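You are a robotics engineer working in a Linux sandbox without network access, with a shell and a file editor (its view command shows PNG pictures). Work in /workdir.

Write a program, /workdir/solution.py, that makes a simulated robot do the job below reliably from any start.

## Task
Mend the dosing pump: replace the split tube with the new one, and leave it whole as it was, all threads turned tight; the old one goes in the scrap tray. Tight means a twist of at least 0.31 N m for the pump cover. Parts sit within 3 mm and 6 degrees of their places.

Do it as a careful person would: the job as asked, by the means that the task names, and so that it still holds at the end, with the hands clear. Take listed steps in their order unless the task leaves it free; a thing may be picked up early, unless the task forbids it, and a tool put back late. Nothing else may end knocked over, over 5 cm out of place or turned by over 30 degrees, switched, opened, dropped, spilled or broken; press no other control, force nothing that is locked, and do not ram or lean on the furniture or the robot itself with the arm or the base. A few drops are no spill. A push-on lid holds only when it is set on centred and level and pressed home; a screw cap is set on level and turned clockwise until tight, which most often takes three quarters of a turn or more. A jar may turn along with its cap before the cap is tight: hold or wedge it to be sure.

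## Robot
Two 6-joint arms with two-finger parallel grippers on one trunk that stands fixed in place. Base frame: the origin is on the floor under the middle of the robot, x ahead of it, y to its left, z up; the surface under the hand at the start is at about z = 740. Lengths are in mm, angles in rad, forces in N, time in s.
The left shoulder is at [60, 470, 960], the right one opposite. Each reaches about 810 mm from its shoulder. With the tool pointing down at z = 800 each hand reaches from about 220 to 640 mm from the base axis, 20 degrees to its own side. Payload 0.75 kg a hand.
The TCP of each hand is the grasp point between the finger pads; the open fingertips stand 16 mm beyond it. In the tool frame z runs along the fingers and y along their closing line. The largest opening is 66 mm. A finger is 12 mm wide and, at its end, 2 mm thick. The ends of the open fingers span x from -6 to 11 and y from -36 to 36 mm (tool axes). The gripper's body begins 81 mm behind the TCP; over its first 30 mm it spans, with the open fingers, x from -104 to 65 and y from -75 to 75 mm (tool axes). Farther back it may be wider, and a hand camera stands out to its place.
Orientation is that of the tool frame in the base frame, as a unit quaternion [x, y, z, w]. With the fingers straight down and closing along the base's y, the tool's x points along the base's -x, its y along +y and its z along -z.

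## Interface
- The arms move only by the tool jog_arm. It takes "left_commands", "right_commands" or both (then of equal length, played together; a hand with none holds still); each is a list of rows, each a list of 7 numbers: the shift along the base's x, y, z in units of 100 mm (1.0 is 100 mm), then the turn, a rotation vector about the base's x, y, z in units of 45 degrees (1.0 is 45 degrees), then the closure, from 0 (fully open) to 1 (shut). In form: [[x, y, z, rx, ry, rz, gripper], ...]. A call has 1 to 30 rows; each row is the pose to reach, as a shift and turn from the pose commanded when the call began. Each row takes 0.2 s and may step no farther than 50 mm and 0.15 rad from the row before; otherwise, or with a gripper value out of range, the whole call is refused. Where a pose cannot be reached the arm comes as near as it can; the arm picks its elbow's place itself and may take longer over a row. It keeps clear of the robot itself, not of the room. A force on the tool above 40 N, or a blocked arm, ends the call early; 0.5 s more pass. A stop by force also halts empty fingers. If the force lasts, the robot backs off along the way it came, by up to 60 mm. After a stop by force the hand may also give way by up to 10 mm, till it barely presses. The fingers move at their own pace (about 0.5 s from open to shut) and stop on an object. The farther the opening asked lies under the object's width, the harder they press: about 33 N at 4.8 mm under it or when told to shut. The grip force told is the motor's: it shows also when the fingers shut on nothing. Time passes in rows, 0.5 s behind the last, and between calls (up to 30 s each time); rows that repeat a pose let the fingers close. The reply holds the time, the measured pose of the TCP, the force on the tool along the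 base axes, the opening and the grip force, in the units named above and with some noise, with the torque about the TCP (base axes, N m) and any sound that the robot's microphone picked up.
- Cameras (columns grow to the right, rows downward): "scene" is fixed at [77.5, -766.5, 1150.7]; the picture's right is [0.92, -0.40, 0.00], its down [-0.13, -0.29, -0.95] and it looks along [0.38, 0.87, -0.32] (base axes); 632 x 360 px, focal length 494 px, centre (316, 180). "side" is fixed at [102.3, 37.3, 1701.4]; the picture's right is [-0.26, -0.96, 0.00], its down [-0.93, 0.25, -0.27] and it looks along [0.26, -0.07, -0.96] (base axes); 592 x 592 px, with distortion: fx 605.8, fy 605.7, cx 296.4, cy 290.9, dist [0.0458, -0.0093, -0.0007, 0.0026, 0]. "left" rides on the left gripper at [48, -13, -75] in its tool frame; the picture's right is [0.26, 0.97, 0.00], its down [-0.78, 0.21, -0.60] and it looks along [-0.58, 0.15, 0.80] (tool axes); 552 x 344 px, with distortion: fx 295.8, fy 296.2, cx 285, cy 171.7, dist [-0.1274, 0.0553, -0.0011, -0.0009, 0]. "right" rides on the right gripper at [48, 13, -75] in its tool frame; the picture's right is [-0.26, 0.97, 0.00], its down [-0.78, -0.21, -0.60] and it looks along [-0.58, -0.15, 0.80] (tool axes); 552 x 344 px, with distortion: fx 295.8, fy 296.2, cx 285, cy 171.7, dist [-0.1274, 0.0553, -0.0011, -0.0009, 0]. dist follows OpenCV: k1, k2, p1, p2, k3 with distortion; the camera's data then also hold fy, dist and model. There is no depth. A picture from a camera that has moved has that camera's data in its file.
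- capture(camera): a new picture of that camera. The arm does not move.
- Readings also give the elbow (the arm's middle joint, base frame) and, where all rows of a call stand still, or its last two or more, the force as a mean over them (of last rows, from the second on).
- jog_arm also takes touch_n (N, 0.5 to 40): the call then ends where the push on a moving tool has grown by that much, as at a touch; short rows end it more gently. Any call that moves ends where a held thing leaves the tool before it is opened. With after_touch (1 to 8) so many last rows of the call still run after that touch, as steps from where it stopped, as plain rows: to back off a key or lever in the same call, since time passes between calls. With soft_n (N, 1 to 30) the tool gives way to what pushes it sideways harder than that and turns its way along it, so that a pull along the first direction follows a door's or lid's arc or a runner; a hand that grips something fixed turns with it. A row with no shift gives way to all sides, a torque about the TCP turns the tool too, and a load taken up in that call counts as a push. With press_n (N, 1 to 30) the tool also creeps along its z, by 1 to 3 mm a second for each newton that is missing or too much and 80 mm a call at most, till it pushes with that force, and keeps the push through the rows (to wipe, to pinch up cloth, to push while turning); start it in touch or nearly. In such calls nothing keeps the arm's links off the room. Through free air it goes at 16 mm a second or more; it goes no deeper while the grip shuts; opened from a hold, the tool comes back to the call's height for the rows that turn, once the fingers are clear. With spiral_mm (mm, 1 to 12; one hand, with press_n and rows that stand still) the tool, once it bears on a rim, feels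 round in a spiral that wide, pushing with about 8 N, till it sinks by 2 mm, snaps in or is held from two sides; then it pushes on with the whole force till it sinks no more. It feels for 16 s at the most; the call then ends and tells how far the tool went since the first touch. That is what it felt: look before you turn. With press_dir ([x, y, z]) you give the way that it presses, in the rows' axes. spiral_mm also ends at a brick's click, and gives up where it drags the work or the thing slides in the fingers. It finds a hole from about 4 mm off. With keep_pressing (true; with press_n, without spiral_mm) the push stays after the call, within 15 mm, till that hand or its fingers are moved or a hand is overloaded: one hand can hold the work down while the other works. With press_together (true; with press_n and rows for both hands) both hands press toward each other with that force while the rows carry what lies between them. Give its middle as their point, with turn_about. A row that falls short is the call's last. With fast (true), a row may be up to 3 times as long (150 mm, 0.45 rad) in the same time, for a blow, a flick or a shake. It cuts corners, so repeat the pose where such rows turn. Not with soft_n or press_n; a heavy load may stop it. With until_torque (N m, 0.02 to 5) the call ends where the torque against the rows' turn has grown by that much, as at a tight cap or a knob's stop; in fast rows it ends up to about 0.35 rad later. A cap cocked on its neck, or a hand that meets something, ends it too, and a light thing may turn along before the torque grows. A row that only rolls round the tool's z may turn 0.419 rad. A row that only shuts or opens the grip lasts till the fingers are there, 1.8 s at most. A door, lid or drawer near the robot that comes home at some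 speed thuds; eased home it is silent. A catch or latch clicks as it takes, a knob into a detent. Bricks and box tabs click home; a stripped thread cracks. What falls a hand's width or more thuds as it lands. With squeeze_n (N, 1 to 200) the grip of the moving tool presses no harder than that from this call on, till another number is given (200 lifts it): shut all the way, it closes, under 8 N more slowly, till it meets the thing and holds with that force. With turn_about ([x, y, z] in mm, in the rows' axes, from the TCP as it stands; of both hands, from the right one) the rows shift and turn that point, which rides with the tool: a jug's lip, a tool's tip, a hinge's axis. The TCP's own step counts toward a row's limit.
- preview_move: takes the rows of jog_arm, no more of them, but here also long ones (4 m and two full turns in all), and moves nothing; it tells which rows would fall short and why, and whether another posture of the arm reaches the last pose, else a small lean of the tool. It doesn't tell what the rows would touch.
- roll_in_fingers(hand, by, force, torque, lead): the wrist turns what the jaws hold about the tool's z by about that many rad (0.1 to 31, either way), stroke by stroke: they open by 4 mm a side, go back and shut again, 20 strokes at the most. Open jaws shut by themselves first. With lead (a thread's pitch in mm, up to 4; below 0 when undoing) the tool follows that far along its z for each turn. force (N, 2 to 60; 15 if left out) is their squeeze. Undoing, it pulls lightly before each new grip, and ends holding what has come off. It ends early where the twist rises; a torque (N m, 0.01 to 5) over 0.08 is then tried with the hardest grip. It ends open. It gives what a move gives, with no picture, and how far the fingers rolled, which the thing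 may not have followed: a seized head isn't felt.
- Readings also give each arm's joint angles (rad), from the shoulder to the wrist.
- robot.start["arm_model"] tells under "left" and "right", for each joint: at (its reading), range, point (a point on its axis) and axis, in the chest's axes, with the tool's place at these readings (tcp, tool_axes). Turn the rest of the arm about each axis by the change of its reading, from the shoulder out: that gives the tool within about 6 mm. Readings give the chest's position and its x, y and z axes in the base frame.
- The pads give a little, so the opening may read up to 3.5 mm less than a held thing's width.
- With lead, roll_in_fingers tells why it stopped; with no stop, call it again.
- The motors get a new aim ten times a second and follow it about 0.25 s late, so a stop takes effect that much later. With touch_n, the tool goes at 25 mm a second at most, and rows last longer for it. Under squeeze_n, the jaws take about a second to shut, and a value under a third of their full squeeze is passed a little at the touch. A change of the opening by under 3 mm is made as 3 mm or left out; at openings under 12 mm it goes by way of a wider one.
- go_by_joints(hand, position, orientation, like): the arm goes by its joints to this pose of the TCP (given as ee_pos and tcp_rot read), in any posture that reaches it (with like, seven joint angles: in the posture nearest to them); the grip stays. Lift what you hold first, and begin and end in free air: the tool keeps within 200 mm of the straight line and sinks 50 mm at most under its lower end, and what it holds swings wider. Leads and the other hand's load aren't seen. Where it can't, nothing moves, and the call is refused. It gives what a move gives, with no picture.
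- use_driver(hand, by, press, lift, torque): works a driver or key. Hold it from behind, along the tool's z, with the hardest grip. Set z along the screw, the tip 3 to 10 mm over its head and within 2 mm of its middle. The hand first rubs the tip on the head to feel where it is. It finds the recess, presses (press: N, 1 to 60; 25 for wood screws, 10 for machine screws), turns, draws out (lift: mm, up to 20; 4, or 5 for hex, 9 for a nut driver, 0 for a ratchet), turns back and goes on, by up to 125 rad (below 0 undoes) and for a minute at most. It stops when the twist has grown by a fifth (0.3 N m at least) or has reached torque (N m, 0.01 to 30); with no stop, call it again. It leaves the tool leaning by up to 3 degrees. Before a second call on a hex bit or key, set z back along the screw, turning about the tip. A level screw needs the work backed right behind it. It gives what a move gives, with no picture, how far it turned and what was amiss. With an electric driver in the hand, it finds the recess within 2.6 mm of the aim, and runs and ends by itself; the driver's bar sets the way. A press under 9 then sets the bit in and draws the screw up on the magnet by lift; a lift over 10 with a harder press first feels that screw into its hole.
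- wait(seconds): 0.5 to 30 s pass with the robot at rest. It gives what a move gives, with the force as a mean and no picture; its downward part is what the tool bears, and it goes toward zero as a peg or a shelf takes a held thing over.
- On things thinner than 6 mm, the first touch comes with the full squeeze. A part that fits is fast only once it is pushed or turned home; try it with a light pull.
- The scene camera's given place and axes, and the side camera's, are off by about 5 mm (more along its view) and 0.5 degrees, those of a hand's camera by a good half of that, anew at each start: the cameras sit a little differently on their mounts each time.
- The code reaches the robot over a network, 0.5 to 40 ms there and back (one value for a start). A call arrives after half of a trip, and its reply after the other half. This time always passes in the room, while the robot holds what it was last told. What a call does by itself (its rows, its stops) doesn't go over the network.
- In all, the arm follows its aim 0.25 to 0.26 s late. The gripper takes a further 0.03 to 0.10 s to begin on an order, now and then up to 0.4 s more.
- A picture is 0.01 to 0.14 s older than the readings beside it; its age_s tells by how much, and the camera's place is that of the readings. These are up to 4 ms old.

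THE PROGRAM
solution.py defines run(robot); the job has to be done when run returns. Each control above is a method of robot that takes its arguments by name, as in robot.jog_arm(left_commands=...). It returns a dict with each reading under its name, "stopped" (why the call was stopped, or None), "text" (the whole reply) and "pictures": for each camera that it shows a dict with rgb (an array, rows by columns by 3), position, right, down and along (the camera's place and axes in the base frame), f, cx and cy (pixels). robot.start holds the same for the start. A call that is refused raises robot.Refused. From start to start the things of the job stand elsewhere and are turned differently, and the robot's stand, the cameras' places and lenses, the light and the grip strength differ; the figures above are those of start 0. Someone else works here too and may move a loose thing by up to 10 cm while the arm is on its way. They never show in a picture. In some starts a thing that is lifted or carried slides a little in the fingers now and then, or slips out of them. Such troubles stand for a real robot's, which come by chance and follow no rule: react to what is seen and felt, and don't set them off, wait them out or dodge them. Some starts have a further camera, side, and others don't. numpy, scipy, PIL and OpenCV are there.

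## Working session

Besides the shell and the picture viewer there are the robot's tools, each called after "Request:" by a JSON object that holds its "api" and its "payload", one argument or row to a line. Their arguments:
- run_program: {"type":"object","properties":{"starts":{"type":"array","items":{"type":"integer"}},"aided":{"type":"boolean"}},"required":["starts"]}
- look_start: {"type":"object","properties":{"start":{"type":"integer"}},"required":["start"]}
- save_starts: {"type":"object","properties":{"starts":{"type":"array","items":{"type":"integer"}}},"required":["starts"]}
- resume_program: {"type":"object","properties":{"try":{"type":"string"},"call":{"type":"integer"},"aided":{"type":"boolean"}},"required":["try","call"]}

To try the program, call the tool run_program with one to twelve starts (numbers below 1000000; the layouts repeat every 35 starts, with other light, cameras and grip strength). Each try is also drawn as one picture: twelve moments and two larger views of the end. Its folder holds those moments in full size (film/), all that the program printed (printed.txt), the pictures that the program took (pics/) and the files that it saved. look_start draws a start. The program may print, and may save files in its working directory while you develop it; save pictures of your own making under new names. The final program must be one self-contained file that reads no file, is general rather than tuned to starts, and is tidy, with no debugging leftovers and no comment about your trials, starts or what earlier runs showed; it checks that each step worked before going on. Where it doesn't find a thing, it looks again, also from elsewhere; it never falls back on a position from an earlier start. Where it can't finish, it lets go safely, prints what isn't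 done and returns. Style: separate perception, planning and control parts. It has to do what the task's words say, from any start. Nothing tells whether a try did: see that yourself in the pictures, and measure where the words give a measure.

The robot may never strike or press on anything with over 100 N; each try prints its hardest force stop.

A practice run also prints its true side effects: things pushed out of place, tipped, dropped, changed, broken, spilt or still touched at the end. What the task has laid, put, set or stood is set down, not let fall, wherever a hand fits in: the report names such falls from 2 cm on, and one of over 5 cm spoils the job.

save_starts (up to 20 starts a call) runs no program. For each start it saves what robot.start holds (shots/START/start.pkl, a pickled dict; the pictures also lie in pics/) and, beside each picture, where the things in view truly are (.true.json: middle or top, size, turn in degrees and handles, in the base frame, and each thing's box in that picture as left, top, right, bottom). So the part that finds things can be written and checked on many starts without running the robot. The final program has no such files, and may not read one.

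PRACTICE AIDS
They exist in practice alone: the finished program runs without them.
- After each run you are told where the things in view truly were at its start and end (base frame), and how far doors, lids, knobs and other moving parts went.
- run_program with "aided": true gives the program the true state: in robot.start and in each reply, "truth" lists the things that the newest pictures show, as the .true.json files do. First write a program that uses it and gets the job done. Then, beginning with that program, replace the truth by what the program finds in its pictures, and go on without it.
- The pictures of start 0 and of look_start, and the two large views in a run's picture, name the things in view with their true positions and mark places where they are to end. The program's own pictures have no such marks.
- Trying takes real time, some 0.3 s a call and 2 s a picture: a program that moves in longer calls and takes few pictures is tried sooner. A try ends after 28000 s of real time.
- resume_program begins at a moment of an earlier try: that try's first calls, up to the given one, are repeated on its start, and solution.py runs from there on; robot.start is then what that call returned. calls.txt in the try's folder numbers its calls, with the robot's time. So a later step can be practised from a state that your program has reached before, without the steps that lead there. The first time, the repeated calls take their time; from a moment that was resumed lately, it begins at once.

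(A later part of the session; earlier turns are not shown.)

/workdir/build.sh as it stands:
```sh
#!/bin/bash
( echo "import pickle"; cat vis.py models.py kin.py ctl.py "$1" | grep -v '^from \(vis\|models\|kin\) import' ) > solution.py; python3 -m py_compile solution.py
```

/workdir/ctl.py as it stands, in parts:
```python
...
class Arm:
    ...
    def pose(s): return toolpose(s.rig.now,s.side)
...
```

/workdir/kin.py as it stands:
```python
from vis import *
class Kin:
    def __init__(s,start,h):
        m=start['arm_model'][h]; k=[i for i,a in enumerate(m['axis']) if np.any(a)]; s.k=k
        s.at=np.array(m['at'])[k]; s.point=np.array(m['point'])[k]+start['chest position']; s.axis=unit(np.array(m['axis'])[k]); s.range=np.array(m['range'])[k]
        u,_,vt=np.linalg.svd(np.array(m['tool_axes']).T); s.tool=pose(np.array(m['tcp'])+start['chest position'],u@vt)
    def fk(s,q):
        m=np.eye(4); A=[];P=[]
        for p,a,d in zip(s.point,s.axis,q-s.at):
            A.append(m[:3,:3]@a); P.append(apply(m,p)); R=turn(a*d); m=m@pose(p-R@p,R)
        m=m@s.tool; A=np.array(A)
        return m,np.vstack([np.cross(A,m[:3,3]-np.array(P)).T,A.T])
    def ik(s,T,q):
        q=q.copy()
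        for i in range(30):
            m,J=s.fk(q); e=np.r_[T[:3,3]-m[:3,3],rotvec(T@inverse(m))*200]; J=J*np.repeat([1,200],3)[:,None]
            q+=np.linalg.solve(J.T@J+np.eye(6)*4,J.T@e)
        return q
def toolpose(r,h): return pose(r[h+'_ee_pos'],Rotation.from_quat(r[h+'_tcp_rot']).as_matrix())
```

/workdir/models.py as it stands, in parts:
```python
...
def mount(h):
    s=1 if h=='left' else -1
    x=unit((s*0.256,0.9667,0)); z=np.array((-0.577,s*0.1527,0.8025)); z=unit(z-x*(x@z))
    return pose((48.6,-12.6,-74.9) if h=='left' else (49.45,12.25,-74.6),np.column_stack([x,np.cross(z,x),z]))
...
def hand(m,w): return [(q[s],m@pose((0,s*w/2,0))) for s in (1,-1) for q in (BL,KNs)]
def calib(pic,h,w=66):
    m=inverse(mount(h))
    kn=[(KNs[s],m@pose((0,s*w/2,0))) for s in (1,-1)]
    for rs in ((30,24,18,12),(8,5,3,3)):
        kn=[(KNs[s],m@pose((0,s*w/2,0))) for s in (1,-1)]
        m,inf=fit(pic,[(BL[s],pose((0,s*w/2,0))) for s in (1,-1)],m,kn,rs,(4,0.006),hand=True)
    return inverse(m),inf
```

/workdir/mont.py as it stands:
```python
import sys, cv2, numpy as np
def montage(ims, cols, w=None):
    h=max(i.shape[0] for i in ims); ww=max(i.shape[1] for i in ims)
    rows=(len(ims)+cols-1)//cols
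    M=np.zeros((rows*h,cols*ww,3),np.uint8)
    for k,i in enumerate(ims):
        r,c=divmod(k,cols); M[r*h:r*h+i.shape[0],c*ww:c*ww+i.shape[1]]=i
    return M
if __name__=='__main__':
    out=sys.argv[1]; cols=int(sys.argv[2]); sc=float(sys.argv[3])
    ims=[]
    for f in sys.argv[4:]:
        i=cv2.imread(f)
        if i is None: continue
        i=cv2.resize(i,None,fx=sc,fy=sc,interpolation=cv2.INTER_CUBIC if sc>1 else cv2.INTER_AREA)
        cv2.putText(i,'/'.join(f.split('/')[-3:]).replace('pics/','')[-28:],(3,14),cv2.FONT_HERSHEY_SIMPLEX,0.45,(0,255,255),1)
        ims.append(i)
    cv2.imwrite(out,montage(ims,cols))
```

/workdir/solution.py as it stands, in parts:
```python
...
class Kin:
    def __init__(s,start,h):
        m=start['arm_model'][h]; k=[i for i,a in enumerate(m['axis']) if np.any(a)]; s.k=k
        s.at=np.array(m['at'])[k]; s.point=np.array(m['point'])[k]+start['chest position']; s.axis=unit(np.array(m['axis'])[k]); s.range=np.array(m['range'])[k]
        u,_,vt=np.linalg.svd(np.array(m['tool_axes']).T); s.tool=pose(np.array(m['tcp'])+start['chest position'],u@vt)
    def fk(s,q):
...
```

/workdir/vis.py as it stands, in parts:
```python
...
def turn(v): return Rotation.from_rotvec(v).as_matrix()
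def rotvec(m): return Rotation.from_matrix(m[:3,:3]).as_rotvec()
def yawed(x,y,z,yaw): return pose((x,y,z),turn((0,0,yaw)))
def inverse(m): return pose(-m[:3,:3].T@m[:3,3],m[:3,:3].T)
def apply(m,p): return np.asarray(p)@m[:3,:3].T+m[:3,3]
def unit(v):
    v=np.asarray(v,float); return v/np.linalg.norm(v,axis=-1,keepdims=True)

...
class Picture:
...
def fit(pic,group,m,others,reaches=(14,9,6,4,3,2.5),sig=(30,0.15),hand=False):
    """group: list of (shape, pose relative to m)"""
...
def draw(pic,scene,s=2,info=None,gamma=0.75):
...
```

View /workdir/v/m.png

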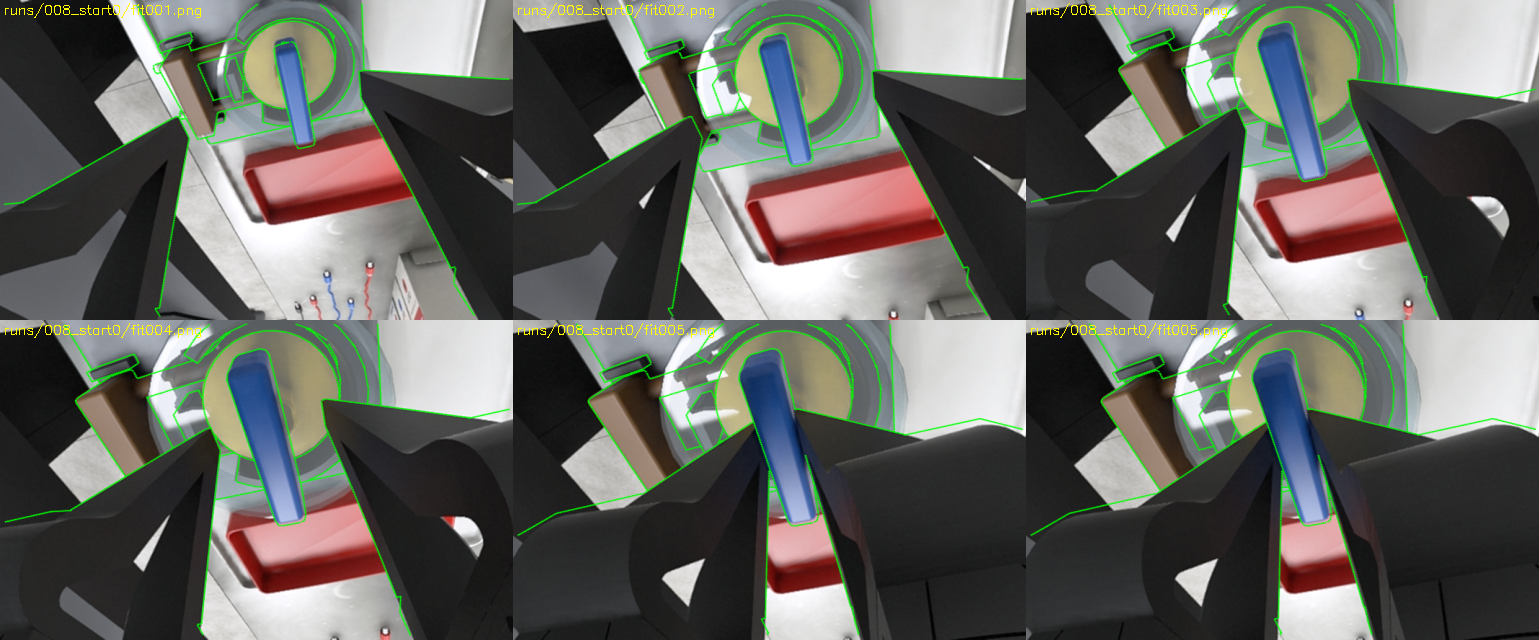

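```bash
cd /workdir; cat fr.py; ls runs; ls runs/001_start0 runs/004_start0 2>/dev/null | head -30; for r in runs/00[0-6]*; do echo $r $(ls $r/*.pkl 2>/dev/null) $(wc -l < $r/calls.txt); done
```

```text
import pickle
from kin import *
from mont import montage
def plot(xs,ys,title):
    im=np.full((230,300,3),255,np.uint8); X=np.abs(xs).max()*1.1; Y=np.abs(ys).max()*1.1
    cv2.line(im,(150,0),(150,230),(200,200,200)); cv2.line(im,(0,115),(300,115),(200,200,200)); cv2.rectangle(im,(0,0),(299,229),(0,0,0))
    for k,(x,y) in enumerate(zip(xs,ys)): cv2.circle(im,(int(150+x/X*150),int(115-y/Y*115)),2,(200,0,0) if k<47 else (0,0,200),-1)
    cv2.putText(im,f'{title} X{X:.1f} Y{Y:.2f}',(3,12),0,0.4,(0,0,0)); return im
ims=[]
for s in (0,1,2):
    d=pickle.load(open(f'runs/006_start{s}/log.pkl','rb'))
    for h in ('right','left'):
        K=Kin(d['start'],h); rec=d[h]
        Q=np.array([np.array(r[h+'_joint angles'])[K.k] for _,_,r,_ in rec])
        e=np.array([np.r_[K.fk(q)[0][:3,3]-r[h+'_ee_pos'],np.degrees(rotvec(K.fk(q)[0]@inverse(toolpose(r,h))))] for q,(_,_,r,_) in zip(Q,rec)])
        print(s,h,'fk err',e.mean(0),e.std(0))
        QC=np.array([K.ik(pose(p,R),q) for q,(p,R,_,_) in zip(Q,rec)])
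        tau=np.array([K.fk(q)[1].T@np.r_[np.array(r[h+'_ft_force'])/1000,r[h+'_moment']] for q,(_,_,r,_) in zip(Q,rec)])
        err=(QC-Q)*1000
        for j in range(6):
            a=np.polyfit(err[:,j],tau[:,j],1); print('   j',j,'K',round(a[0]*1000,1),'off',round(a[1],2),'res',round(np.std(tau[:,j]-np.polyval(a,err[:,j])),3),'err pct',np.percentile(err[:,j],[2,15,50,85,98]))
        if h=='right' or s==0:
            ims+=[plot(np.clip(np.diff(Q[:,j])*1000,-40,40),err[1:,j],f'{s}{h} j{j} err vs dq') for j in range(6)]
            ims+=[plot(err[1:,j],tau[1:,j],f'tau vs err') for j in range(6)]
cv2.imwrite('v/m1.png',montage(ims,6))
003_start0
004_start0
005_start0
006_start0
006_start1
006_start2
007_start0
008_start0
runs/004_start0:
calls.txt
film
film.png
log.pkl
pics
printed.txt
solution.py
runs/003_start0 37
runs/004_start0 runs/004_start0/log.pkl 61
runs/005_start0 runs/005_start0/log.pkl 90
runs/006_start0 runs/006_start0/log.pkl 190
runs/006_start1 runs/006_start1/log.pkl 190
runs/006_start2 runs/006_start2/log.pkl 190
```

```bash
cd /workdir; tail -45 runs/006_start0/solution.py; python3 fr.py
```

```text
DOWN=Rot.from_quat([0,1,0,0])
def E(s,a): return Rot.from_euler(s,a,degrees=True)
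class X:
    def __init__(s,robot):
        s.robot=robot; s.r=robot.start; s.log=[]; s.g={'left':0,'right':0}
    def pose(s,h):
        return np.array(s.r[h+'_ee_pos']),Rot.from_quat(s.r[h+'_tcp_rot'])
    def show(s,h,tag=''):
        p,R=s.pose(h); r=s.r
        print(tag,'t',r['time_s'],p,np.degrees((R*DOWN.inv()).as_rotvec()),'F',r[h+'_ft_force'],'M',r[h+'_moment'],'w',r[h+'_width'],r[h+'_gripper_force'],r['stopped'])
        extra=[l for l in r['text'].split('\n') if not l.startswith(('left_','right_','chest','time_s','left joints','right joints'))]
        if extra: print('    ',extra)
    def rel(s,h,d,rv=(0,0,0),g=None,n=None,hold=1,tag='rel',**k):
        if g is not None: s.g[h]=g
        d=np.array(d,float); rv=np.array(rv,float)
        n=n or int(max(1,np.ceil(np.linalg.norm(d)/30),np.ceil(np.linalg.norm(rv)/0.12)))
        rows=[list(d*(i+1)/n/100)+list(rv*(i+1)/n/(np.pi/4))+[s.g[h]] for i in range(n)]
        s.r=s.robot.jog_arm(**{h+'_commands':rows+[rows[-1]]*hold},**k)
        if tag: s.show(h,f'{tag} {d} {np.degrees(rv)}')
    def move(s,h,p,R,g=None,it=2,**k):
        for i in range(it):
            p0,R0=s.pose(h); s.rel(h,np.array(p)-p0,(R*R0.inv()).as_rotvec(),g,tag=None,**k)
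        p1,R1=s.pose(h)
        print('move',h,np.array(p),'err',p1-p,np.degrees((R1*R.inv()).as_rotvec()),s.r['stopped'],s.r[h+'_ft_force'])
    def cap(s,h):
        r=s.robot.capture(camera=h); s.log.append((h,{k:v for k,v in s.r.items() if k!='pictures'},r['pictures'][h],r.get('truth')))
        return r['pictures'][h]
    def save(s): pickle.dump(s.log,open('log.pkl','wb'))
def run(robot):
    x=X(robot); rng=np.random.default_rng(1); data={'start':{k:v for k,v in robot.start.items() if k!='pictures'}}
    for h,s in (('right',-1),('left',1)):
        p,R=x.pose(h); rec=[]
        def go(P,Q,**k):
            nonlocal p,R
            x.rel(h,P-p,(Q*R.inv()).as_rotvec(),tag=None,**k); p,R=P,Q
            rec.append((p.copy(),R.as_matrix(),{k:v for k,v in x.r.items() if k not in('pictures','truth')},k))
        for c in ([400,s*40,930],[330,s*130,930]):
            c=np.array(c,float)
            go(c+[-30,s*40,40],DOWN); go(c,DOWN)
            for i in range(45):
                sc=[2,5,12][i%3]
                go(np.clip(p+rng.normal(size=3)*sc,c-20,c+20),Rot.from_rotvec(np.clip((R*DOWN.inv()).as_rotvec()+rng.normal(size=3)*sc/300,-0.06,0.06))*DOWN,hold=[0,1,3][(i//3)%3])
        go(np.array([300,s*330,1050.]),DOWN)
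        data[h]=rec
    pickle.dump(data,open('log.pkl','wb'))
0 right fk err [ 0.09 -0.08  0.01  0.   -0.01 -0.01] [0.31 0.28 0.33 0.06 0.06 0.07]
   j 0 K -43.7 off -0.02 res 0.258 err pct [-6.02 -4.46  1.02  4.07  6.31]
   j 1 K 36.7 off 0.25 res 0.879 err pct [-15.09  -9.06   6.12  15.65  24.94]
   j 2 K -120.7 off -3.05 res 2.334 err pct [-55.73 -37.79 -25.88 -15.22  -7.17]
   j 3 K -4.1 off -0.02 res 0.15 err pct [-9.02 -3.21 -0.58  2.66  5.93]
   j 4 K 38.9 off -0.52 res 2.015 err pct [-0.98  6.05 10.63 21.03 28.79]
   j 5 K -15.3 off -0.03 res 0.054 err pct [-9.81 -7.42 -1.8   4.93  7.44]
0 left fk err [-0.08 -0.05 -0.1   0.    0.   -0.  ] [0.28 0.26 0.35 0.08 0.06 0.07]
   j 0 K -44.4 off -0.03 res 0.226 err pct [-8.81 -6.46 -1.82  3.45  6.12]
   j 1 K 59.2 off 0.5 res 0.987 err pct [-21.99 -14.31  -2.66   9.97  14.28]
   j 2 K -202.6 off -2.08 res 2.456 err pct [-33.67 -21.35 -10.9    0.88   6.18]
   j 3 K -8.7 off 0.06 res 0.139 err pct [-1.45  0.42  3.49  6.24  9.07]
   j 4 K 53.8 off -0.15 res 2.452 err pct [-9.69 -6.47  0.13  8.34 18.56]
   j 5 K -11.3 off -0.03 res 0.056 err pct [-10.78  -8.74  -4.36   2.82   6.31]
1 right fk err [-0.02  0.02  0.04  0.02 -0.01 -0.  ] [0.28 0.23 0.3  0.06 0.06 0.06]
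   j 0 K -24.9 off -0.09 res 0.245 err pct [-9.07 -5.76  0.82  3.59  5.49]
   j 1 K 38.2 off 0.44 res 0.837 err pct [-19.5  -15.01   1.21  12.92  18.92]
   j 2 K -151.8 off -2.59 res 2.269 err pct [-45.98 -28.   -18.64  -3.7    4.12]
   j 3 K -12.1 off 0.03 res 0.148 err pct [-1.58  0.86  4.93  8.79 11.58]
   j 4 K 47.7 off -0.54 res 2.17 err pct [-3.98  1.21  8.04 16.76 24.22]
   j 5 K -12.3 off -0.05 res 0.067 err pct [-15.53 -10.14  -3.88   4.19   7.09]
1 left fk err [ 0.02  0.01  0.1  -0.   -0.01 -0.  ] [0.27 0.26 0.37 0.07 0.06 0.06]
   j 0 K -41.0 off 0.08 res 0.273 err pct [-4.79 -3.    1.46  5.67  9.01]
   j 1 K 46.6 off 0.14 res 0.956 err pct [-17.3   -9.34   5.82  18.5   27.6 ]
   j 2 K -129.8 off -3.1 res 2.368 err pct [-59.36 -38.71 -23.35  -9.21  -3.86]
   j 3 K -10.8 off -0.03 res 0.15 err pct [-11.57  -8.63  -5.13  -1.55   0.7 ]
   j 4 K 67.7 off -0.58 res 2.234 err pct [-5.57 -0.2   4.99 17.06 26.8 ]
   j 5 K -12.5 off 0.03 res 0.058 err pct [-10.72  -5.77   0.31   7.28  11.55]
2 right fk err [-0.09  0.13 -0.22  0.   -0.01  0.  ] [0.26 0.27 0.31 0.06 0.07 0.06]
   j 0 K -26.2 off -0.08 res 0.285 err pct [-7.03 -4.07  1.2   4.63  6.41]
   j 1 K 31.3 off 0.17 res 0.905 err pct [-15.48  -8.29   5.9   19.41  25.5 ]
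   j 2 K -153.2 off -3.16 res 2.233 err pct [-49.95 -31.98 -20.13  -9.97  -2.87]
   j 3 K -6.5 off -0.04 res 0.141 err pct [-7.65 -4.93 -1.44  1.88  4.03]
   j 4 K 35.3 off -0.5 res 2.073 err pct [-4.2   2.23  8.75 17.34 26.99]
   j 5 K -12.1 off -0.01 res 0.054 err pct [-9.46 -6.11 -0.5   5.1   9.67]
2 left fk err [-0.1   0.16 -0.16  0.   -0.    0.  ] [0.36 0.25 0.38 0.07 0.07 0.06]
   j 0 K -46.7 off 0.05 res 0.275 err pct [-6.71 -4.67  0.42  6.07  8.54]
   j 1 K 42.8 off 0.32 res 0.875 err pct [-15.49 -10.12   4.1   16.67  20.08]
   j 2 K -146.4 off -3.29 res 2.222 err pct [-45.47 -39.44 -23.54  -9.44  -1.91]
   j 3 K -0.9 off 0.01 res 0.173 err pct [-9.13 -6.71 -3.76 -0.09  2.41]
   j 4 K 67.0 off -1.04 res 2.143 err pct [ 0.93  7.14 14.88 24.26 28.9 ]
   j 5 K -13.6 off 0.02 res 0.057 err pct [-6.84 -4.95  0.67  7.75 11.66]
```

View /workdir/v/m1.png

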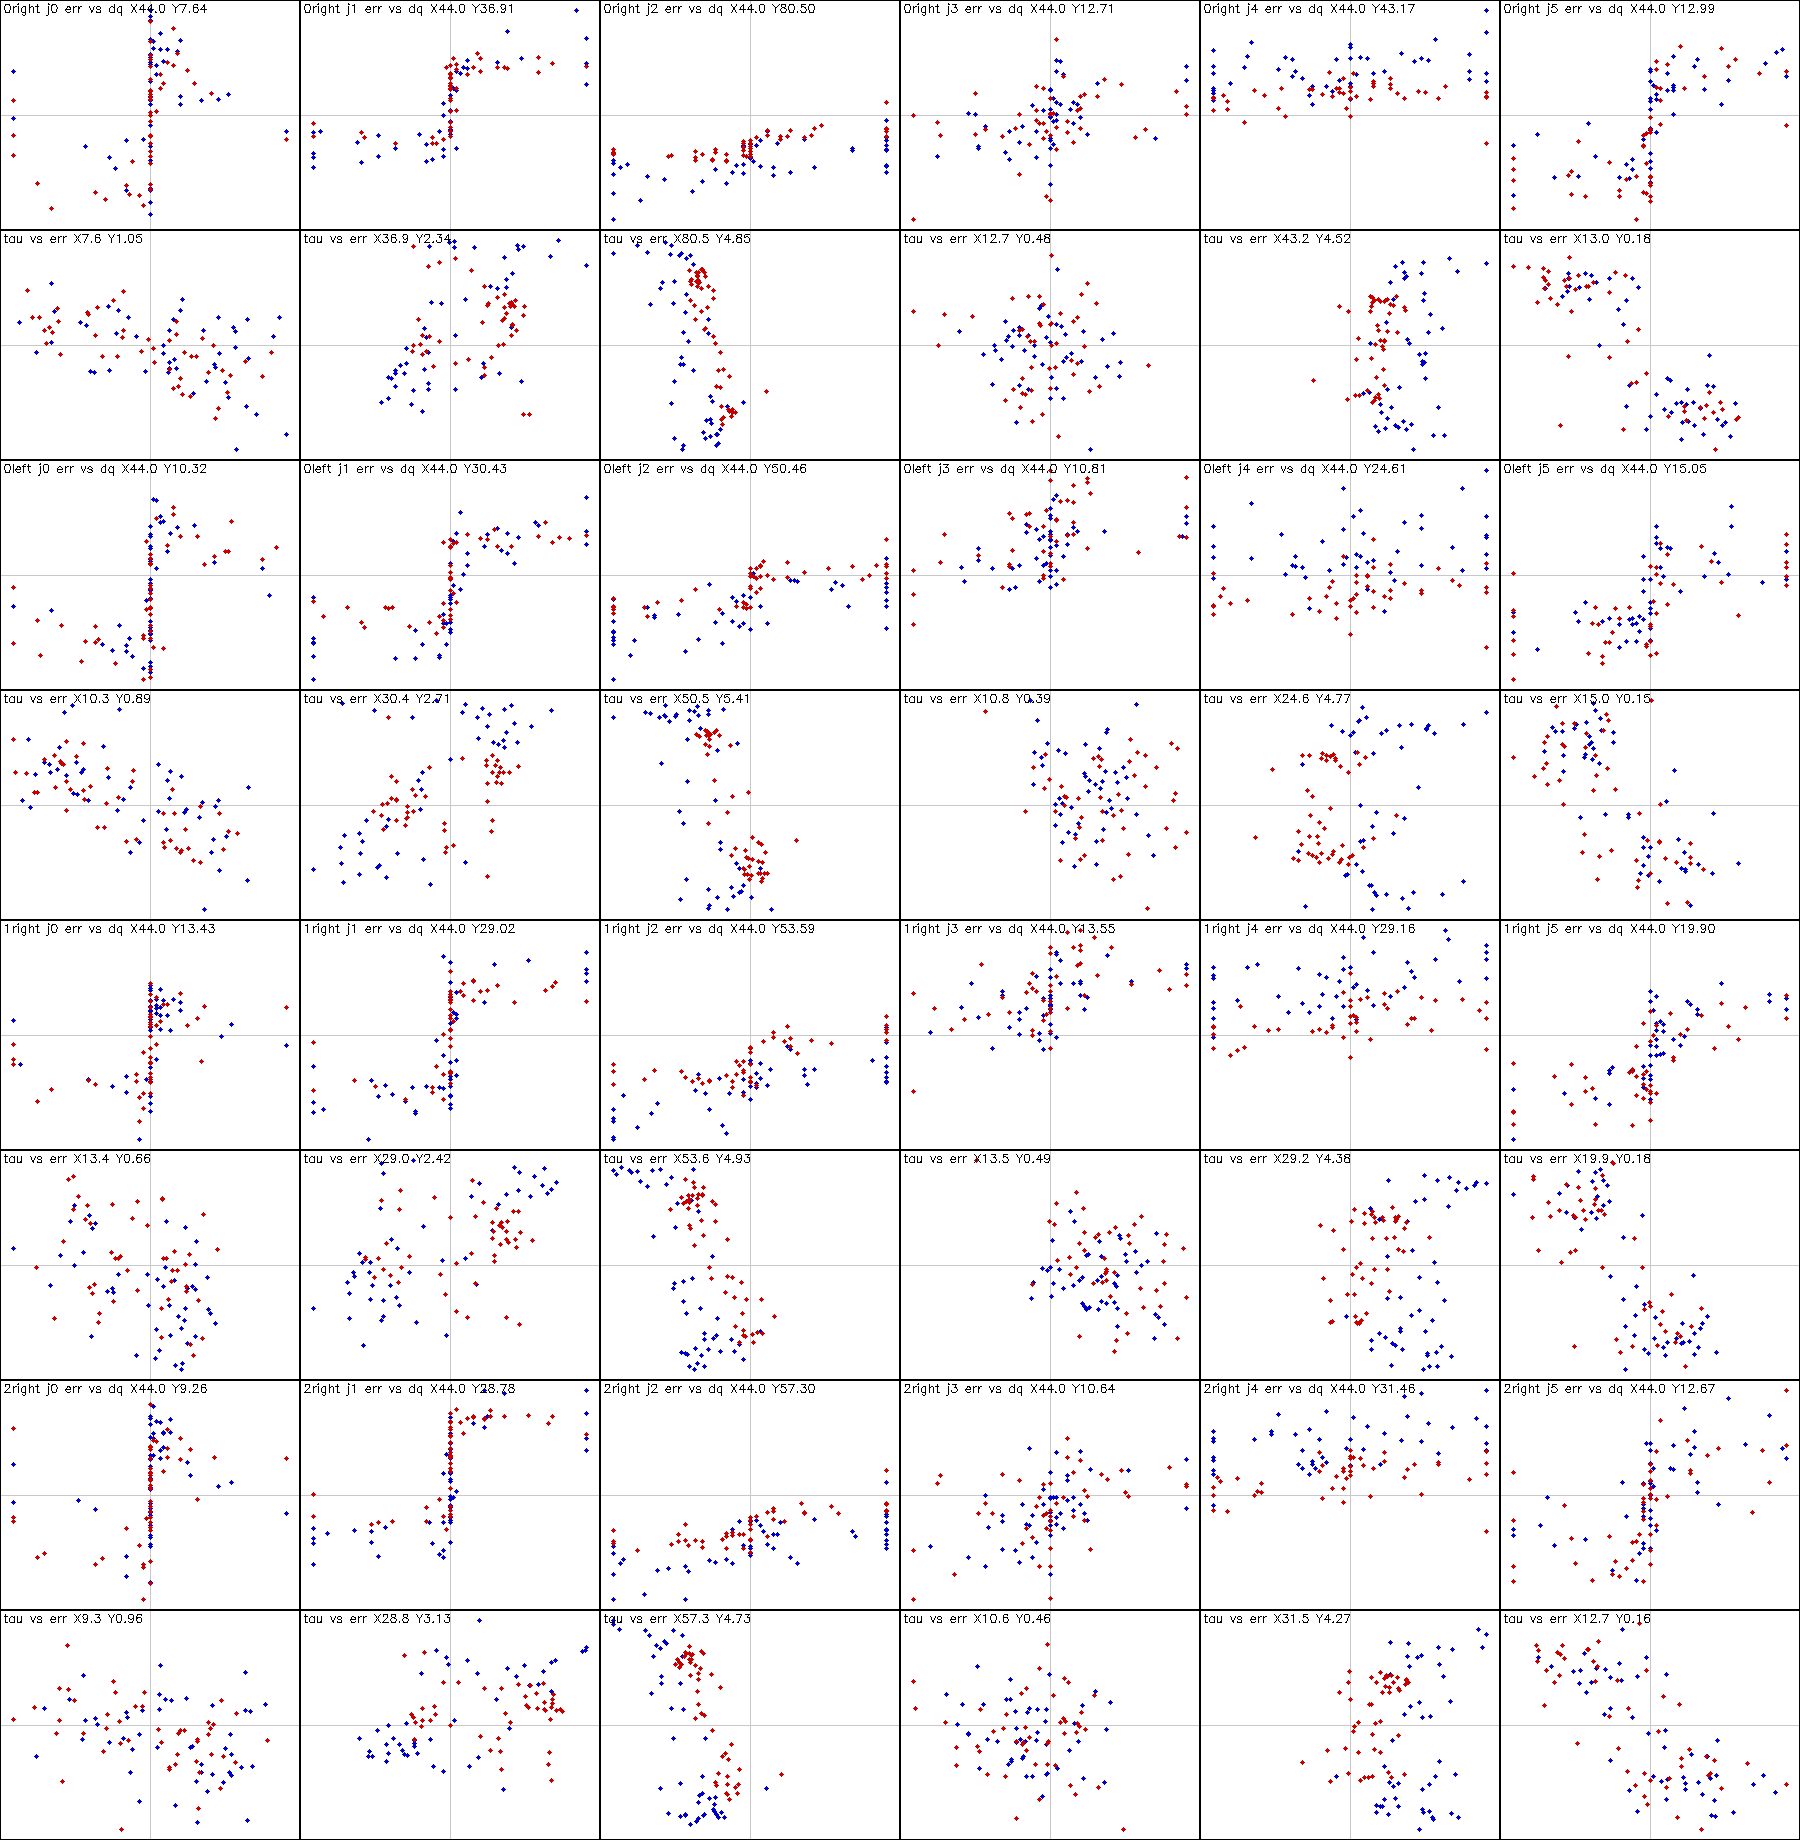

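```bash
cd /workdir; cat > fr2.py <<'E'
import pickle
from kin import *
from scipy.optimize import least_squares
DOWN=np.diag([-1.,1,-1])
def ik(K,T,q):
    q=q.copy()
    for i in range(6):
        m,J=K.fk(q); e=np.r_[T[:3,3]-m[:3,3],rotvec(T@inverse(m))*200]; J=J*np.repeat([1,200],3)[:,None]
        q+=np.linalg.solve(J.T@J+np.eye(6)*0.5,J.T@e)
    return q,K.fk(q)[1]
def levers(K,q):
    m,J=K.fk(q); 
    # horizontal radial positions of elbow, wrist, tcp
    M=np.eye(4);P=[]
    for p,a,d in zip(K.point,K.axis,q-K.at):
        P.append(apply(M,p)); R=turn(a*d); M=M@pose(p-R@p,R)
    u=unit((m[:3,3]-P[1])*[1,1,0]); w=m[:3,3]-199.7*m[:3,2]
    return np.array([(P[2]-P[1])@u,(w-P[2])@u,(m[:3,3]-w)@u])
for s in (0,1,2):
    d=pickle.load(open(f'runs/006_start{s}/log.pkl','rb'))
    for h in ('right','left'):
        K=Kin(d['start'],h); rec=d[h]; T0=toolpose(d['start'],h)
        Q=np.array([ik(K,toolpose(r,h),np.array(r[h+'_joint angles'])[K.k])[0]*0.3+0.7*np.array(r[h+'_joint angles'])[K.k] for _,_,r,_ in rec])
        L=np.array([levers(K,q) for q in Q])
        off=np.array([0,0,8.,0,0,0]); 
        # assume commanded orientation at start is exactly DOWN
        dR=T0[:3,:3].T@DOWN
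        def cmd(o): return [ik(K,pose(p+o,R@dR),q) for q,(p,R,_,_) in zip(Q,rec)]
        o=np.array([0,0,8.])
        for it in range(3):
            c=cmd(o); QC=np.array([a for a,_ in c]); Ji=np.array([np.linalg.inv(b)[:,:3] for _,b in c])
            dq=np.diff(Q,axis=0,prepend=Q[:1]); sg=np.sign(dq)*(np.abs(dq)>0.003)
            def res(x):
                e=(QC-Q+Ji@x[:3])*1000
                g=np.zeros_like(e); g[:,1]=x[3]*(L[:,0]+0.5*L[:,1])/400; g[:,2]=x[4]*L[:,1]/300; g[:,4]=x[5]
                return ((e-g-sg*x[6:12])*np.abs(sg)).ravel()
            r=least_squares(res,np.zeros(12),loss='soft_l1',f_scale=2); o=o+r.x[:3]
        R=r.fun.reshape(-1,6)
        print(s,h,'q0',np.array(d['start'][h+'_joint angles'])[K.k],'off',o,'cmd',T0[:3,3]+o,'g',r.x[3:6],'play',r.x[6:],'rms',np.sqrt((R**2).sum(0)/(R!=0).sum(0)),'mean',R.sum(0)/(R!=0).sum(0))
print(K.point,K.axis)
E
python3 fr2.py
```

```text
0 right q0 [0.87 0.09 1.29 0.   1.78 0.86] off [ 0.17 -0.87  5.35] cmd [ 303.37 -183.17 1114.65] g [-23.18  -4.69  -7.44] play [ 2.73 12.4   7.09  1.53  1.18  5.76] rms [3.13 3.55 5.17 2.53 4.34 3.36] mean [-2.36  0.06 -0.16  1.2   0.04  2.24]
0 left q0 [0.74 0.29 1.45 0.   1.43 0.74] off [ 1.02 -0.54  8.73] cmd [379.12 175.76 990.63] g [-27.71  -5.1   -7.91] play [ 4.41 12.36  7.3   1.63  1.34  4.19] rms [2.16 3.85 6.51 2.62 4.78 2.63] mean [-0.82  0.48  0.03 -0.77  0.31  0.65]
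1 right q0 [0.71 0.14 1.43 0.   1.59 0.71] off [ 0.8  -0.13  3.92] cmd [ 361.5  -210.83 1051.42] g [-22.18   0.87 -11.52] play [ 4.   12.75  7.92  2.45  2.78  6.05] rms [2.66 4.24 6.66 2.73 4.46 4.02] mean [-1.36  0.19 -0.05  1.12  0.06  1.55]
1 left q0 [1.04 0.17 1.33 0.   1.67 1.04] off [1.46 1.18 5.34] cmd [ 264.56  121.98 1072.84] g [-20.36  -6.78 -10.95] play [ 3.11 13.25  8.82  2.86  1.34  5.83] rms [3.65 4.04 7.2  4.3  4.7  4.18] mean [-2.99  0.09  0.17 -3.27  0.26  2.47]
2 right q0 [0.92 0.36 1.15 0.   1.65 0.91] off [ 1.08 -1.78  7.21] cmd [ 337.18 -108.28 1045.71] g [-23.34  -3.09  -4.32] play [ 1.99 13.38  6.8   1.62  2.27  5.15] rms [3.98 3.44 5.24 3.41 4.26 3.97] mean [-3.2  -0.03  0.6  -2.46 -0.12  2.51]
2 left q0 [0.88 0.18 1.33 0.   1.66 0.88] off [0.37 0.72 8.46] cmd [ 318.87  156.42 1072.16] g [-24.77 -10.67   4.94] play [ 4.9  12.8   7.43  1.93  1.59  4.53] rms [2.2  3.65 5.14 2.83 4.13 3.09] mean [-1.33 -0.46  0.34 -1.32  0.06  1.14]
[[  59.9  470.1  911.8]
 [  59.9  470.1  959.8]
 [ 131.   383.6 1244.4]
 [ 257.7  229.4 1256.9]
 [ 321.   152.2 1263.2]
 [ 319.6  154.  1158.5]] [[ 0.    0.   -1.  ]
 [ 0.77  0.63  0.  ]
 [ 0.77  0.63  0.  ]
 [-0.63  0.77 -0.06]
 [ 0.77  0.63  0.  ]
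 [ 0.01 -0.02  1.  ]]
```

```bash
cd /workdir; cat >> fr2.py <<'E'
e=(QC-Q)*1000
for i in range(0,95,1):
    if 10<i<35 or 60<i<80: print(i,rec[i][3],'dq',np.round(dq[i]*1000),'e',np.round(e[i]),'q2',round(Q[i,2],2),rec[i][2]['left_ft_force'])
E
python3 fr2.py | tail -44
```

```text
 [ 0.01 -0.02  1.  ]]
11 {'hold': 0} dq [ 4. -0.  2.  0.  5.  4.] e [  6. -38. -10.  -6.  12.   5.] q2 0.96 [5.0, -4.8, -2.4]
12 {'hold': 0} dq [  0. -14.   0.  -0.  26.  23.] e [  2. -35. -21.  -5.  16.   9.] q2 0.96 [4.4, -5.6, -2.7]
13 {'hold': 0} dq [ -4.   7. -26.  44.  15. -35.] e [ -9.  -8. -25.   4.  13.  -5.] q2 0.93 [-9.0, 11.6, -0.9]
14 {'hold': 1} dq [ -1.  18. -35.  -0.  23.   1.] e [ -3. -11. -18.  -0.   6.   4.] q2 0.9 [-8.8, 12.9, -2.1]
15 {'hold': 1} dq [  0.   5. -38. -11.  36.  -0.] e [ -6.  -8. -22.  -2.  11.  -3.] q2 0.86 [-9.2, 12.3, -1.9]
16 {'hold': 1} dq [ -0.   0.  47.   2. -22.  -2.] e [ -9. -37.  -3.   0.   2.  -5.] q2 0.91 [10.6, -14.2, -0.6]
17 {'hold': 3} dq [ -5.  -8.  32.  -0. -23.  -5.] e [ -8. -43.   3.   2.  -1.  -4.] q2 0.94 [10.3, -13.7, -0.8]
18 {'hold': 3} dq [ 0.  1. -1.  0.  8.  0.] e [ -5. -37. -20.   0.  10.   9.] q2 0.94 [1.4, -2.3, -4.8]
19 {'hold': 3} dq [  -9. -120.  211.  -19. -190.   -8.] e [ -6. -38.  -2.   0.   2.  -1.] q2 1.15 [8.3, -11.4, -1.5]
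20 {'hold': 0} dq [ 0. -3.  5. -0. -6.  0.] e [ -5. -42.   7.  -3.  -4.   1.] q2 1.15 [9.2, -12.2, -1.2]
21 {'hold': 0} dq [-0.  1. -1. 17.  1. -6.] e [ -8. -30. -13.  -1.   8.  -0.] q2 1.15 [1.5, -0.7, -2.3]
22 {'hold': 0} dq [ 33.  13. -59. -27. -22.  46.] e [ -1. -10. -18.  -4.   1.   4.] q2 1.09 [-7.5, 10.1, -1.8]
23 {'hold': 1} dq [  0.  10. -24.  -2.  10.   0.] e [ -7. -13. -14.  -2.   3.   0.] q2 1.07 [-8.1, 10.4, -2.0]
24 {'hold': 1} dq [  1.  18. -43.  -2.  25.  18.] e [  5.  -9. -23.  -5.  13.   9.] q2 1.03 [-7.3, 12.0, -2.0]
25 {'hold': 1} dq [  1.  -0.  23. -21. -10.  65.] e [  4. -20.   1.   1.   4.   7.] q2 1.05 [2.0, -2.5, 2.3]
26 {'hold': 3} dq [ -0.   0.  21.   4.  -5. -13.] e [ -3. -28.  -4.   5.   2.  -7.] q2 1.07 [5.6, -9.8, -0.1]
27 {'hold': 3} dq [-0. -5. 17. -9.  4.  4.] e [ -2. -35.  -8.  -1.   8.   1.] q2 1.09 [4.3, -5.8, -3.4]
28 {'hold': 3} dq [  7.  17. -56.  16.   5. -10.] e [  4.  -9. -21.  -3.  10.  -3.] q2 1.03 [-6.4, 9.1, 0.6]
29 {'hold': 0} dq [  4.  14. -26.   0.  12.  -3.] e [  4.  -8. -24.  -4.  13.  -1.] q2 1.0 [-8.3, 11.6, -1.2]
30 {'hold': 0} dq [-0.  1. -2.  1. 37. -5.] e [ -8. -12. -18.  -0.  12.  -6.] q2 1.0 [-4.2, 4.9, -0.3]
31 {'hold': 0} dq [-0.  0. -2. -3. 12.  7.] e [ -8. -10. -19.  -4.  11.  10.] q2 1.0 [-7.0, 9.7, -1.9]
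32 {'hold': 1} dq [ -5.   2.  -5. -12.   5.   2.] e [ -6. -17.  -4.  -0.   3.  -1.] q2 0.99 [-0.6, 1.7, 0.4]
33 {'hold': 1} dq [  0.  28. -66.   7.  67.   1.] e [ -1. -10. -18.   2.   7.   0.] q2 0.93 [-9.7, 12.8, -1.4]
34 {'hold': 1} dq [   0.   64. -101.    3.   57.  -42.] e [  2. -11. -15.  -3.   5.  -1.] q2 0.83 [-10.4, 13.6, -2.2]
61 {'hold': 1} dq [  1.  11. -16.  -6.  21.  -1.] e [  2.  -7. -17.   0.   3.   7.] q2 1.45 [-6.3, 8.2, -1.9]
62 {'hold': 1} dq [ -1. -21.  52.   1. -33.  -6.] e [ -7. -32.  -4.   0.   6.  -3.] q2 1.51 [6.6, -9.0, 0.5]
63 {'hold': 1} dq [ -53.  -27.   35.   82.  -60. -110.] e [ -5. -30.  -3.   2.   2.  -8.] q2 1.54 [6.6, -8.9, -0.3]
64 {'hold': 3} dq [  0.   0.   4.   7.   1. -19.] e [ -4. -31.  -1.  -2.   4.  -1.] q2 1.55 [6.8, -8.6, -0.7]
65 {'hold': 3} dq [ 18.  -0.  -8. -28.   3.  53.] e [  4. -15. -16.  -6.   4.  11.] q2 1.54 [-3.3, 6.2, -2.5]
66 {'hold': 3} dq [ 39.  27. -42. -37.  22.  55.] e [  3.  -7. -21.  -5.  10.   2.] q2 1.5 [-5.2, 9.1, -1.0]
67 {'hold': 0} dq [-0.  0. -0.  4.  6. -1.] e [  1. -18.  -5.  -1.   1.  -9.] q2 1.5 [-0.6, 0.3, 0.0]
68 {'hold': 0} dq [  0.  -0.  22.  -6.   7. -19.] e [ -3. -33.  -3.  -6.   4.  -3.] q2 1.52 [6.0, -8.9, -0.7]
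69 {'hold': 0} dq [ -1. -25.  53.   7. -59. -61.] e [ -4. -33.   1.   3.  -2.  -6.] q2 1.57 [6.8, -8.6, -0.3]
70 {'hold': 1} dq [ -2.  -9.   9.  14. -13.  -8.] e [ -9. -31.  -4.   2.   6.  -9.] q2 1.58 [5.4, -8.5, -0.2]
71 {'hold': 1} dq [ -0. -10.   4.   4.  25.   6.] e [  3. -31.  -7.   0.   5.  10.] q2 1.58 [4.7, -5.7, -2.7]
72 {'hold': 1} dq [-24.  17.  26.  36. -82. -46.] e [ -6. -10.  -1.   0.   1.  -5.] q2 1.61 [-0.3, -0.9, 3.0]
73 {'hold': 3} dq [  0.   4.   3. -11.   5.   5.] e [ -4. -11.  -7.  -4.   3.   3.] q2 1.61 [-2.1, 2.6, 1.0]
74 {'hold': 3} dq [-0.  1. -6. 12. 14. -0.] e [ -2. -10. -15.   3.   1.  -8.] q2 1.61 [-5.5, 7.6, -1.1]
75 {'hold': 3} dq [ 23.   7.   1. -22. -44.  47.] e [  1.  -6. -18.  -5.   6.   7.] q2 1.61 [-5.3, 6.1, -0.4]
76 {'hold': 0} dq [ 3.  0. -0. -5.  7.  7.] e [  3.  -9. -21.  -1.  12.   7.] q2 1.61 [-3.4, 5.2, -1.4]
77 {'hold': 0} dq [-19.  28. -31.  15.   8. -23.] e [ -6.  -8. -21.   3.  11.   0.] q2 1.58 [-6.5, 7.0, -0.8]
78 {'hold': 0} dq [-14.   2.  25. -13. -23.  75.] e [ -6. -35.   3.  -5.  -3.   6.] q2 1.6 [6.4, -8.2, -1.3]
79 {'hold': 1} dq [-0. -0.  6.  0. -4. -0.] e [ -8. -36.   3.  -4.  -2.   2.] q2 1.61 [5.8, -8.9, -1.8]
```

```bash
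cd /workdir; cat > kin.py <<'E'
from vis import *
DOWN=np.diag([-1.,1,-1]); WRIST=199.7
PLAY=np.array([3.5,12.5,7.5,1.5,1.5,5])/1000
def wrap(a): return (a+np.pi)%(2*np.pi)-np.pi
def split(m):
    z=m[:3,2]; ax=np.cross([0,0,-1],z); s=np.linalg.norm(ax)
    lean=ax/max(s,1e-9)*np.arctan2(s,-z[2])
    r=turn(-lean)@m[:3,:3]@DOWN
    return lean,np.arctan2(r[1,0],r[0,0])
def aim(p,yaw,lean=(0,0,0)): return pose(p,turn(lean)@turn((0,0,yaw))@DOWN)
def moved(m,d): return pose(m[:3,3]+d,m[:3,:3])
def wrist(m): return m[:3,3]-WRIST*m[:3,2]
def toolpose(r,h): return pose(r[h+'_ee_pos'],Rotation.from_quat(r[h+'_tcp_rot']).as_matrix())
class Kin:
    def __init__(s,start,h):
        m=start['arm_model'][h]; k=[i for i,a in enumerate(m['axis']) if np.any(a)]; s.k=k
        s.at=np.array(m['at'])[k]; s.point=np.array(m['point'])[k]+start['chest position']; s.axis=unit(np.array(m['axis'])[k]); s.range=np.array(m['range'])[k]
        u,_,vt=np.linalg.svd(np.array(m['tool_axes']).T); s.tool=pose(np.array(m['tcp'])+start['chest position'],u@vt)
        s.shoulder=s.point[1]
    def chain(s,q):
        m=np.eye(4); A=[];P=[]
        for p,a,R in zip(s.point,s.axis,turn(s.axis*(q-s.at)[:,None])):
            A.append(m[:3,:3]@a); P.append(apply(m,p)); m=m@pose(p-R@p,R)
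        return m@s.tool,np.array(A),np.array(P)
    def fk(s,q): return s.chain(q)[0]
    def solve(s,T,q):
        q=q.copy()
        for i in range(40):
            m,A,P=s.chain(q); e=np.r_[T[:3,3]-m[:3,3],rotvec(T@inverse(m))*200]
            J=np.vstack([np.cross(A,m[:3,3]-P).T,200*A.T])
            d=np.linalg.solve(J.T@J+np.eye(6)*2,J.T@e)
            q+=d/max(1,np.abs(d).max()/0.3); q[2]=max(q[2],0.06)
            if np.abs(d).max()<5e-5: break
        return q
    def sag(s,q):
        m,_,P=s.chain(q); out=unit((wrist(m)-s.shoulder)*(1,1,0))
        r=(m[:3,3]-P)@out; w=(wrist(m)-P)@out
        return -1e-3*np.array([0,0.04*w[1]+0.01*(r[1]-w[1]),0.028*w[2]+0.01*(r[2]-w[2]),0,2+0.03*r[4],0])
    def yaw(s,m):
        d=wrist(m)-s.shoulder; h=np.arctan2(d[1],d[0]); return h+wrap(split(m)[1]-h)
    def line(s,a,b,step=30,angle=0.12):
        wa,wb=wrist(a),wrist(b); la,lb=split(a)[0],split(b)[0]; ya,yb=s.yaw(a),s.yaw(b)
        n=int(np.ceil(max(1,(np.linalg.norm(wb-wa)+WRIST*np.linalg.norm(lb-la))/step,(np.linalg.norm(lb-la)+abs(yb-ya))/angle)))
        out=[]
        for t in np.arange(1,n+1)/n:
            m=aim((0,0,0),ya+t*(yb-ya),la+t*(lb-la)); m[:3,3]=wa+t*(wb-wa)+WRIST*m[:3,2]; out.append(m)
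        return out
    def ik(s,T,q):
        for m in s.line(s.fk(q),T,200,0.8): q=s.solve(m,q)
        return q
    def span(s,m): return np.linalg.norm(wrist(m)-s.shoulder)
E
cat > ctl.py <<'E'
class Arm:
    def __init__(s,rig,side):
        s.rig=rig; s.side=side; s.kin=Kin(rig.now,side); s.closure=0; s.slack=np.zeros(6); s.shoulder=s.kin.shoulder
        pic=Picture(rig.now['pictures'][side]); s.nominal=inverse(s.pose)@pic.pose
        s.mount,inf=calib(pic,side); print('calib',side,round(inf['good'],2),s.mount[:3,3])
    def rd(s,k): return s.rig.now[s.side+'_'+k]
    @property
    def pose(s): return toolpose(s.rig.now,s.side)
    @property
    def q(s): return np.array(s.rd('joint angles'))[s.kin.k]
    def show(s,tag=''):
        r=s.rig.now; lean,yaw=split(s.pose)
        print(f'[{s.rig.calls}]',tag,s.pose[:3,3],np.degrees(np.r_[lean[:2],yaw]).round(1),'F',*s.rd('ft_force'),'M',*s.rd('moment'),'w',s.rd('width'),s.rd('gripper_force'),r['stopped'] or '')
        extra=[l for l in r['text'].split('\n') if not l.startswith(('left_','right_','chest','time_s','left joints','right joints'))]
        if extra: print('    ',extra)
    def order(s,q,slack): return s.kin.fk(q+s.kin.sag(q)+slack)
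    def send(s,poses,start,hold=1,**k):
        for i in range(0,len(poses),26):
            part=poses[i:i+26]
            rows=[[*((m[:3,3]-start[:3,3])/100),*(rotvec(m@inverse(start))/(np.pi/4)),s.closure] for m in part]
            rows+=rows[-1:]*(hold if i+26>=len(poses) else 0)
            s.rig.call('jog_arm',**{s.side+'_commands':[[float(v) for v in r] for r in rows]},**k)
            start=part[-1]
            if s.rig.now['stopped']: return s.rig.now['stopped']
    def joints(s,goal):
        q=s.q; return s.kin.ik(goal@inverse(s.pose)@s.kin.fk(q),q)
    def go(s,goal,step=30,angle=0.12,**k):
        q=s.q; qg=s.joints(goal); e=qg-q
        lead=np.where(np.abs(e)>0.0009,np.sign(e)*PLAY,s.slack)
        taut=s.order(q,lead)
        stop=s.send([taut]+s.kin.line(taut,s.order(qg,lead),step,angle),s.order(q,s.slack),**k)
        s.over=qg+lead-s.q
        s.slack=np.zeros(6) if stop else np.clip(s.over,-PLAY,PLAY)
        return stop
    def shift(s,d,n=1,**k):
        m=s.order(s.q,s.slack); q=s.q; q0=s.kin.solve(m,q); q1=s.kin.solve(moved(m,d),q0)
        stop=s.send([moved(m,np.array(d)*(i+1)/n) for i in range(n)],m,**k)
        s.slack=np.zeros(6) if stop else np.clip(s.slack+q1-q0-(s.q-q),-PLAY,PLAY)
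        return stop
    def roll(s,a,rise=0,step=0.14,**k):
        """turn counter-clockwise as seen from above"""
        m=s.order(s.q,s.slack); n=int(np.ceil(abs(a)/step))
        stop=s.send([m@yawed(0,0,-rise*t,-a*t) for t in np.arange(1,n+1)/n],m,**k)
        s.slack[5]=-np.sign(a)*PLAY[5]
        return stop
    def error(s,goal): return np.r_[goal[:3,3]-s.pose[:3,3],np.degrees(rotvec(goal@inverse(s.pose)))]
    def settle(s,goal,tol=0.8,tries=8):
        for i in range(tries):
            e=s.error(goal)
            if np.linalg.norm(e[:2])<tol and abs(e[2])<2*tol and np.linalg.norm(e[3:])<tol*0.7: break
            if s.go(goal): s.show('STOP'); break
        print('   settle',i,s.error(goal))
    def grip(s,w,**k):
        s.closure=float(np.clip(1-w/66,0,1)); s.send([s.pose],s.pose,hold=3,**k)
    def look(s):
        r=s.rig.robot.capture(camera=s.side); s.rig.calls+=1; p=r['pictures'][s.side]; pic=Picture(p); s.rig.truth.update({t['name']:t for t in r.get('truth',[]) if 'centre' in t})
        pic.pose=pic.pose@inverse(s.nominal)@s.mount
        s.rig.log.append((s.side,{k:v for k,v in s.rig.now.items() if k!='pictures'},p,r.get('truth'),s.mount,pic.pose))
        return pic
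    def fingers(s): return hand(inverse(s.mount),s.rd('width'))
class Rig:
    def __init__(s,robot):
        s.robot=robot; s.now=robot.start; s.calls=0; s.log=[]; s.n=0
        s.truth={t['name']:t for t in robot.start.get('truth',[]) if 'centre' in t}
    def call(s,name,**k): s.now=getattr(s.robot,name)(**k); s.calls+=1
    def save(s): pickle.dump(s.log,open('log.pkl','wb'))
    def tr(s,*names): print('   T',*[(k,*v['centre'],v['yaw'],v['tilt']) for k,v in s.truth.items() if any(n in k for n in names)])
    def track(s,arm,shapes,guess,others=(),reaches=(20,14,9,6,4,3),pic=None,**k):
        pic=pic or arm.look(); inv=inverse(pic.pose); oth=arm.fingers()+[(a,inv@b) for a,b in others]
        m,inf=fit(pic,[(q,np.eye(4)) for q in shapes],inv@guess,oth,reaches,**k)
        s.n+=1; cv2.imwrite(f'fit{s.n:03d}.png',draw(pic,[(q,m) for q in shapes]+oth,1.5))
        m=pic.pose@m; lean,yaw=split(m@pose((0,0,0),DOWN)); print('   fit',s.n,round(inf['good'],2),inf['n'],m[:3,3],np.degrees(np.r_[lean[:2],yaw]))
        return m
def run(robot):
    rig=Rig(robot)
    try: go(rig)
    finally: rig.save()
E
cat > exp/e3.py <<'E'
def go(rig):
    A=Arm(rig,'right'); h=np.radians(40)
    def at(r,z=890): return aim((60+r*np.cos(h),-470+r*np.sin(h),z),np.pi/2)
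    for r in (500,540,560,570,578,584,588,591,588,584,578,570):
        g=at(r); A.go(g); A.show(f'r {r} span {A.kin.span(g):.0f} q2 {A.q[2]:.2f} err {A.error(g)}')
    for r in (540,570,580,586):
        A.settle(at(r)); A.go(at(r,870)); A.show(f'down {A.error(at(r,870))}')
        A.settle(at(r,870)); g=A.pose
        A.roll(-1.5); A.show(f'roll {A.error(g)}'); A.roll(1.5); A.show(f'roll {A.error(g)}')
    print(rig.robot.preview_move(right_commands=[[0,0,0,0,0,0,0],[1,1,0,0,0,0,0]])['text'])
    rig.call('go_by_joints',hand='right',position=[400,-200,950],orientation=[0,1,0,0]); A.show('gbj')
E
./build.sh exp/e3.py
```

```text
(no output)
```

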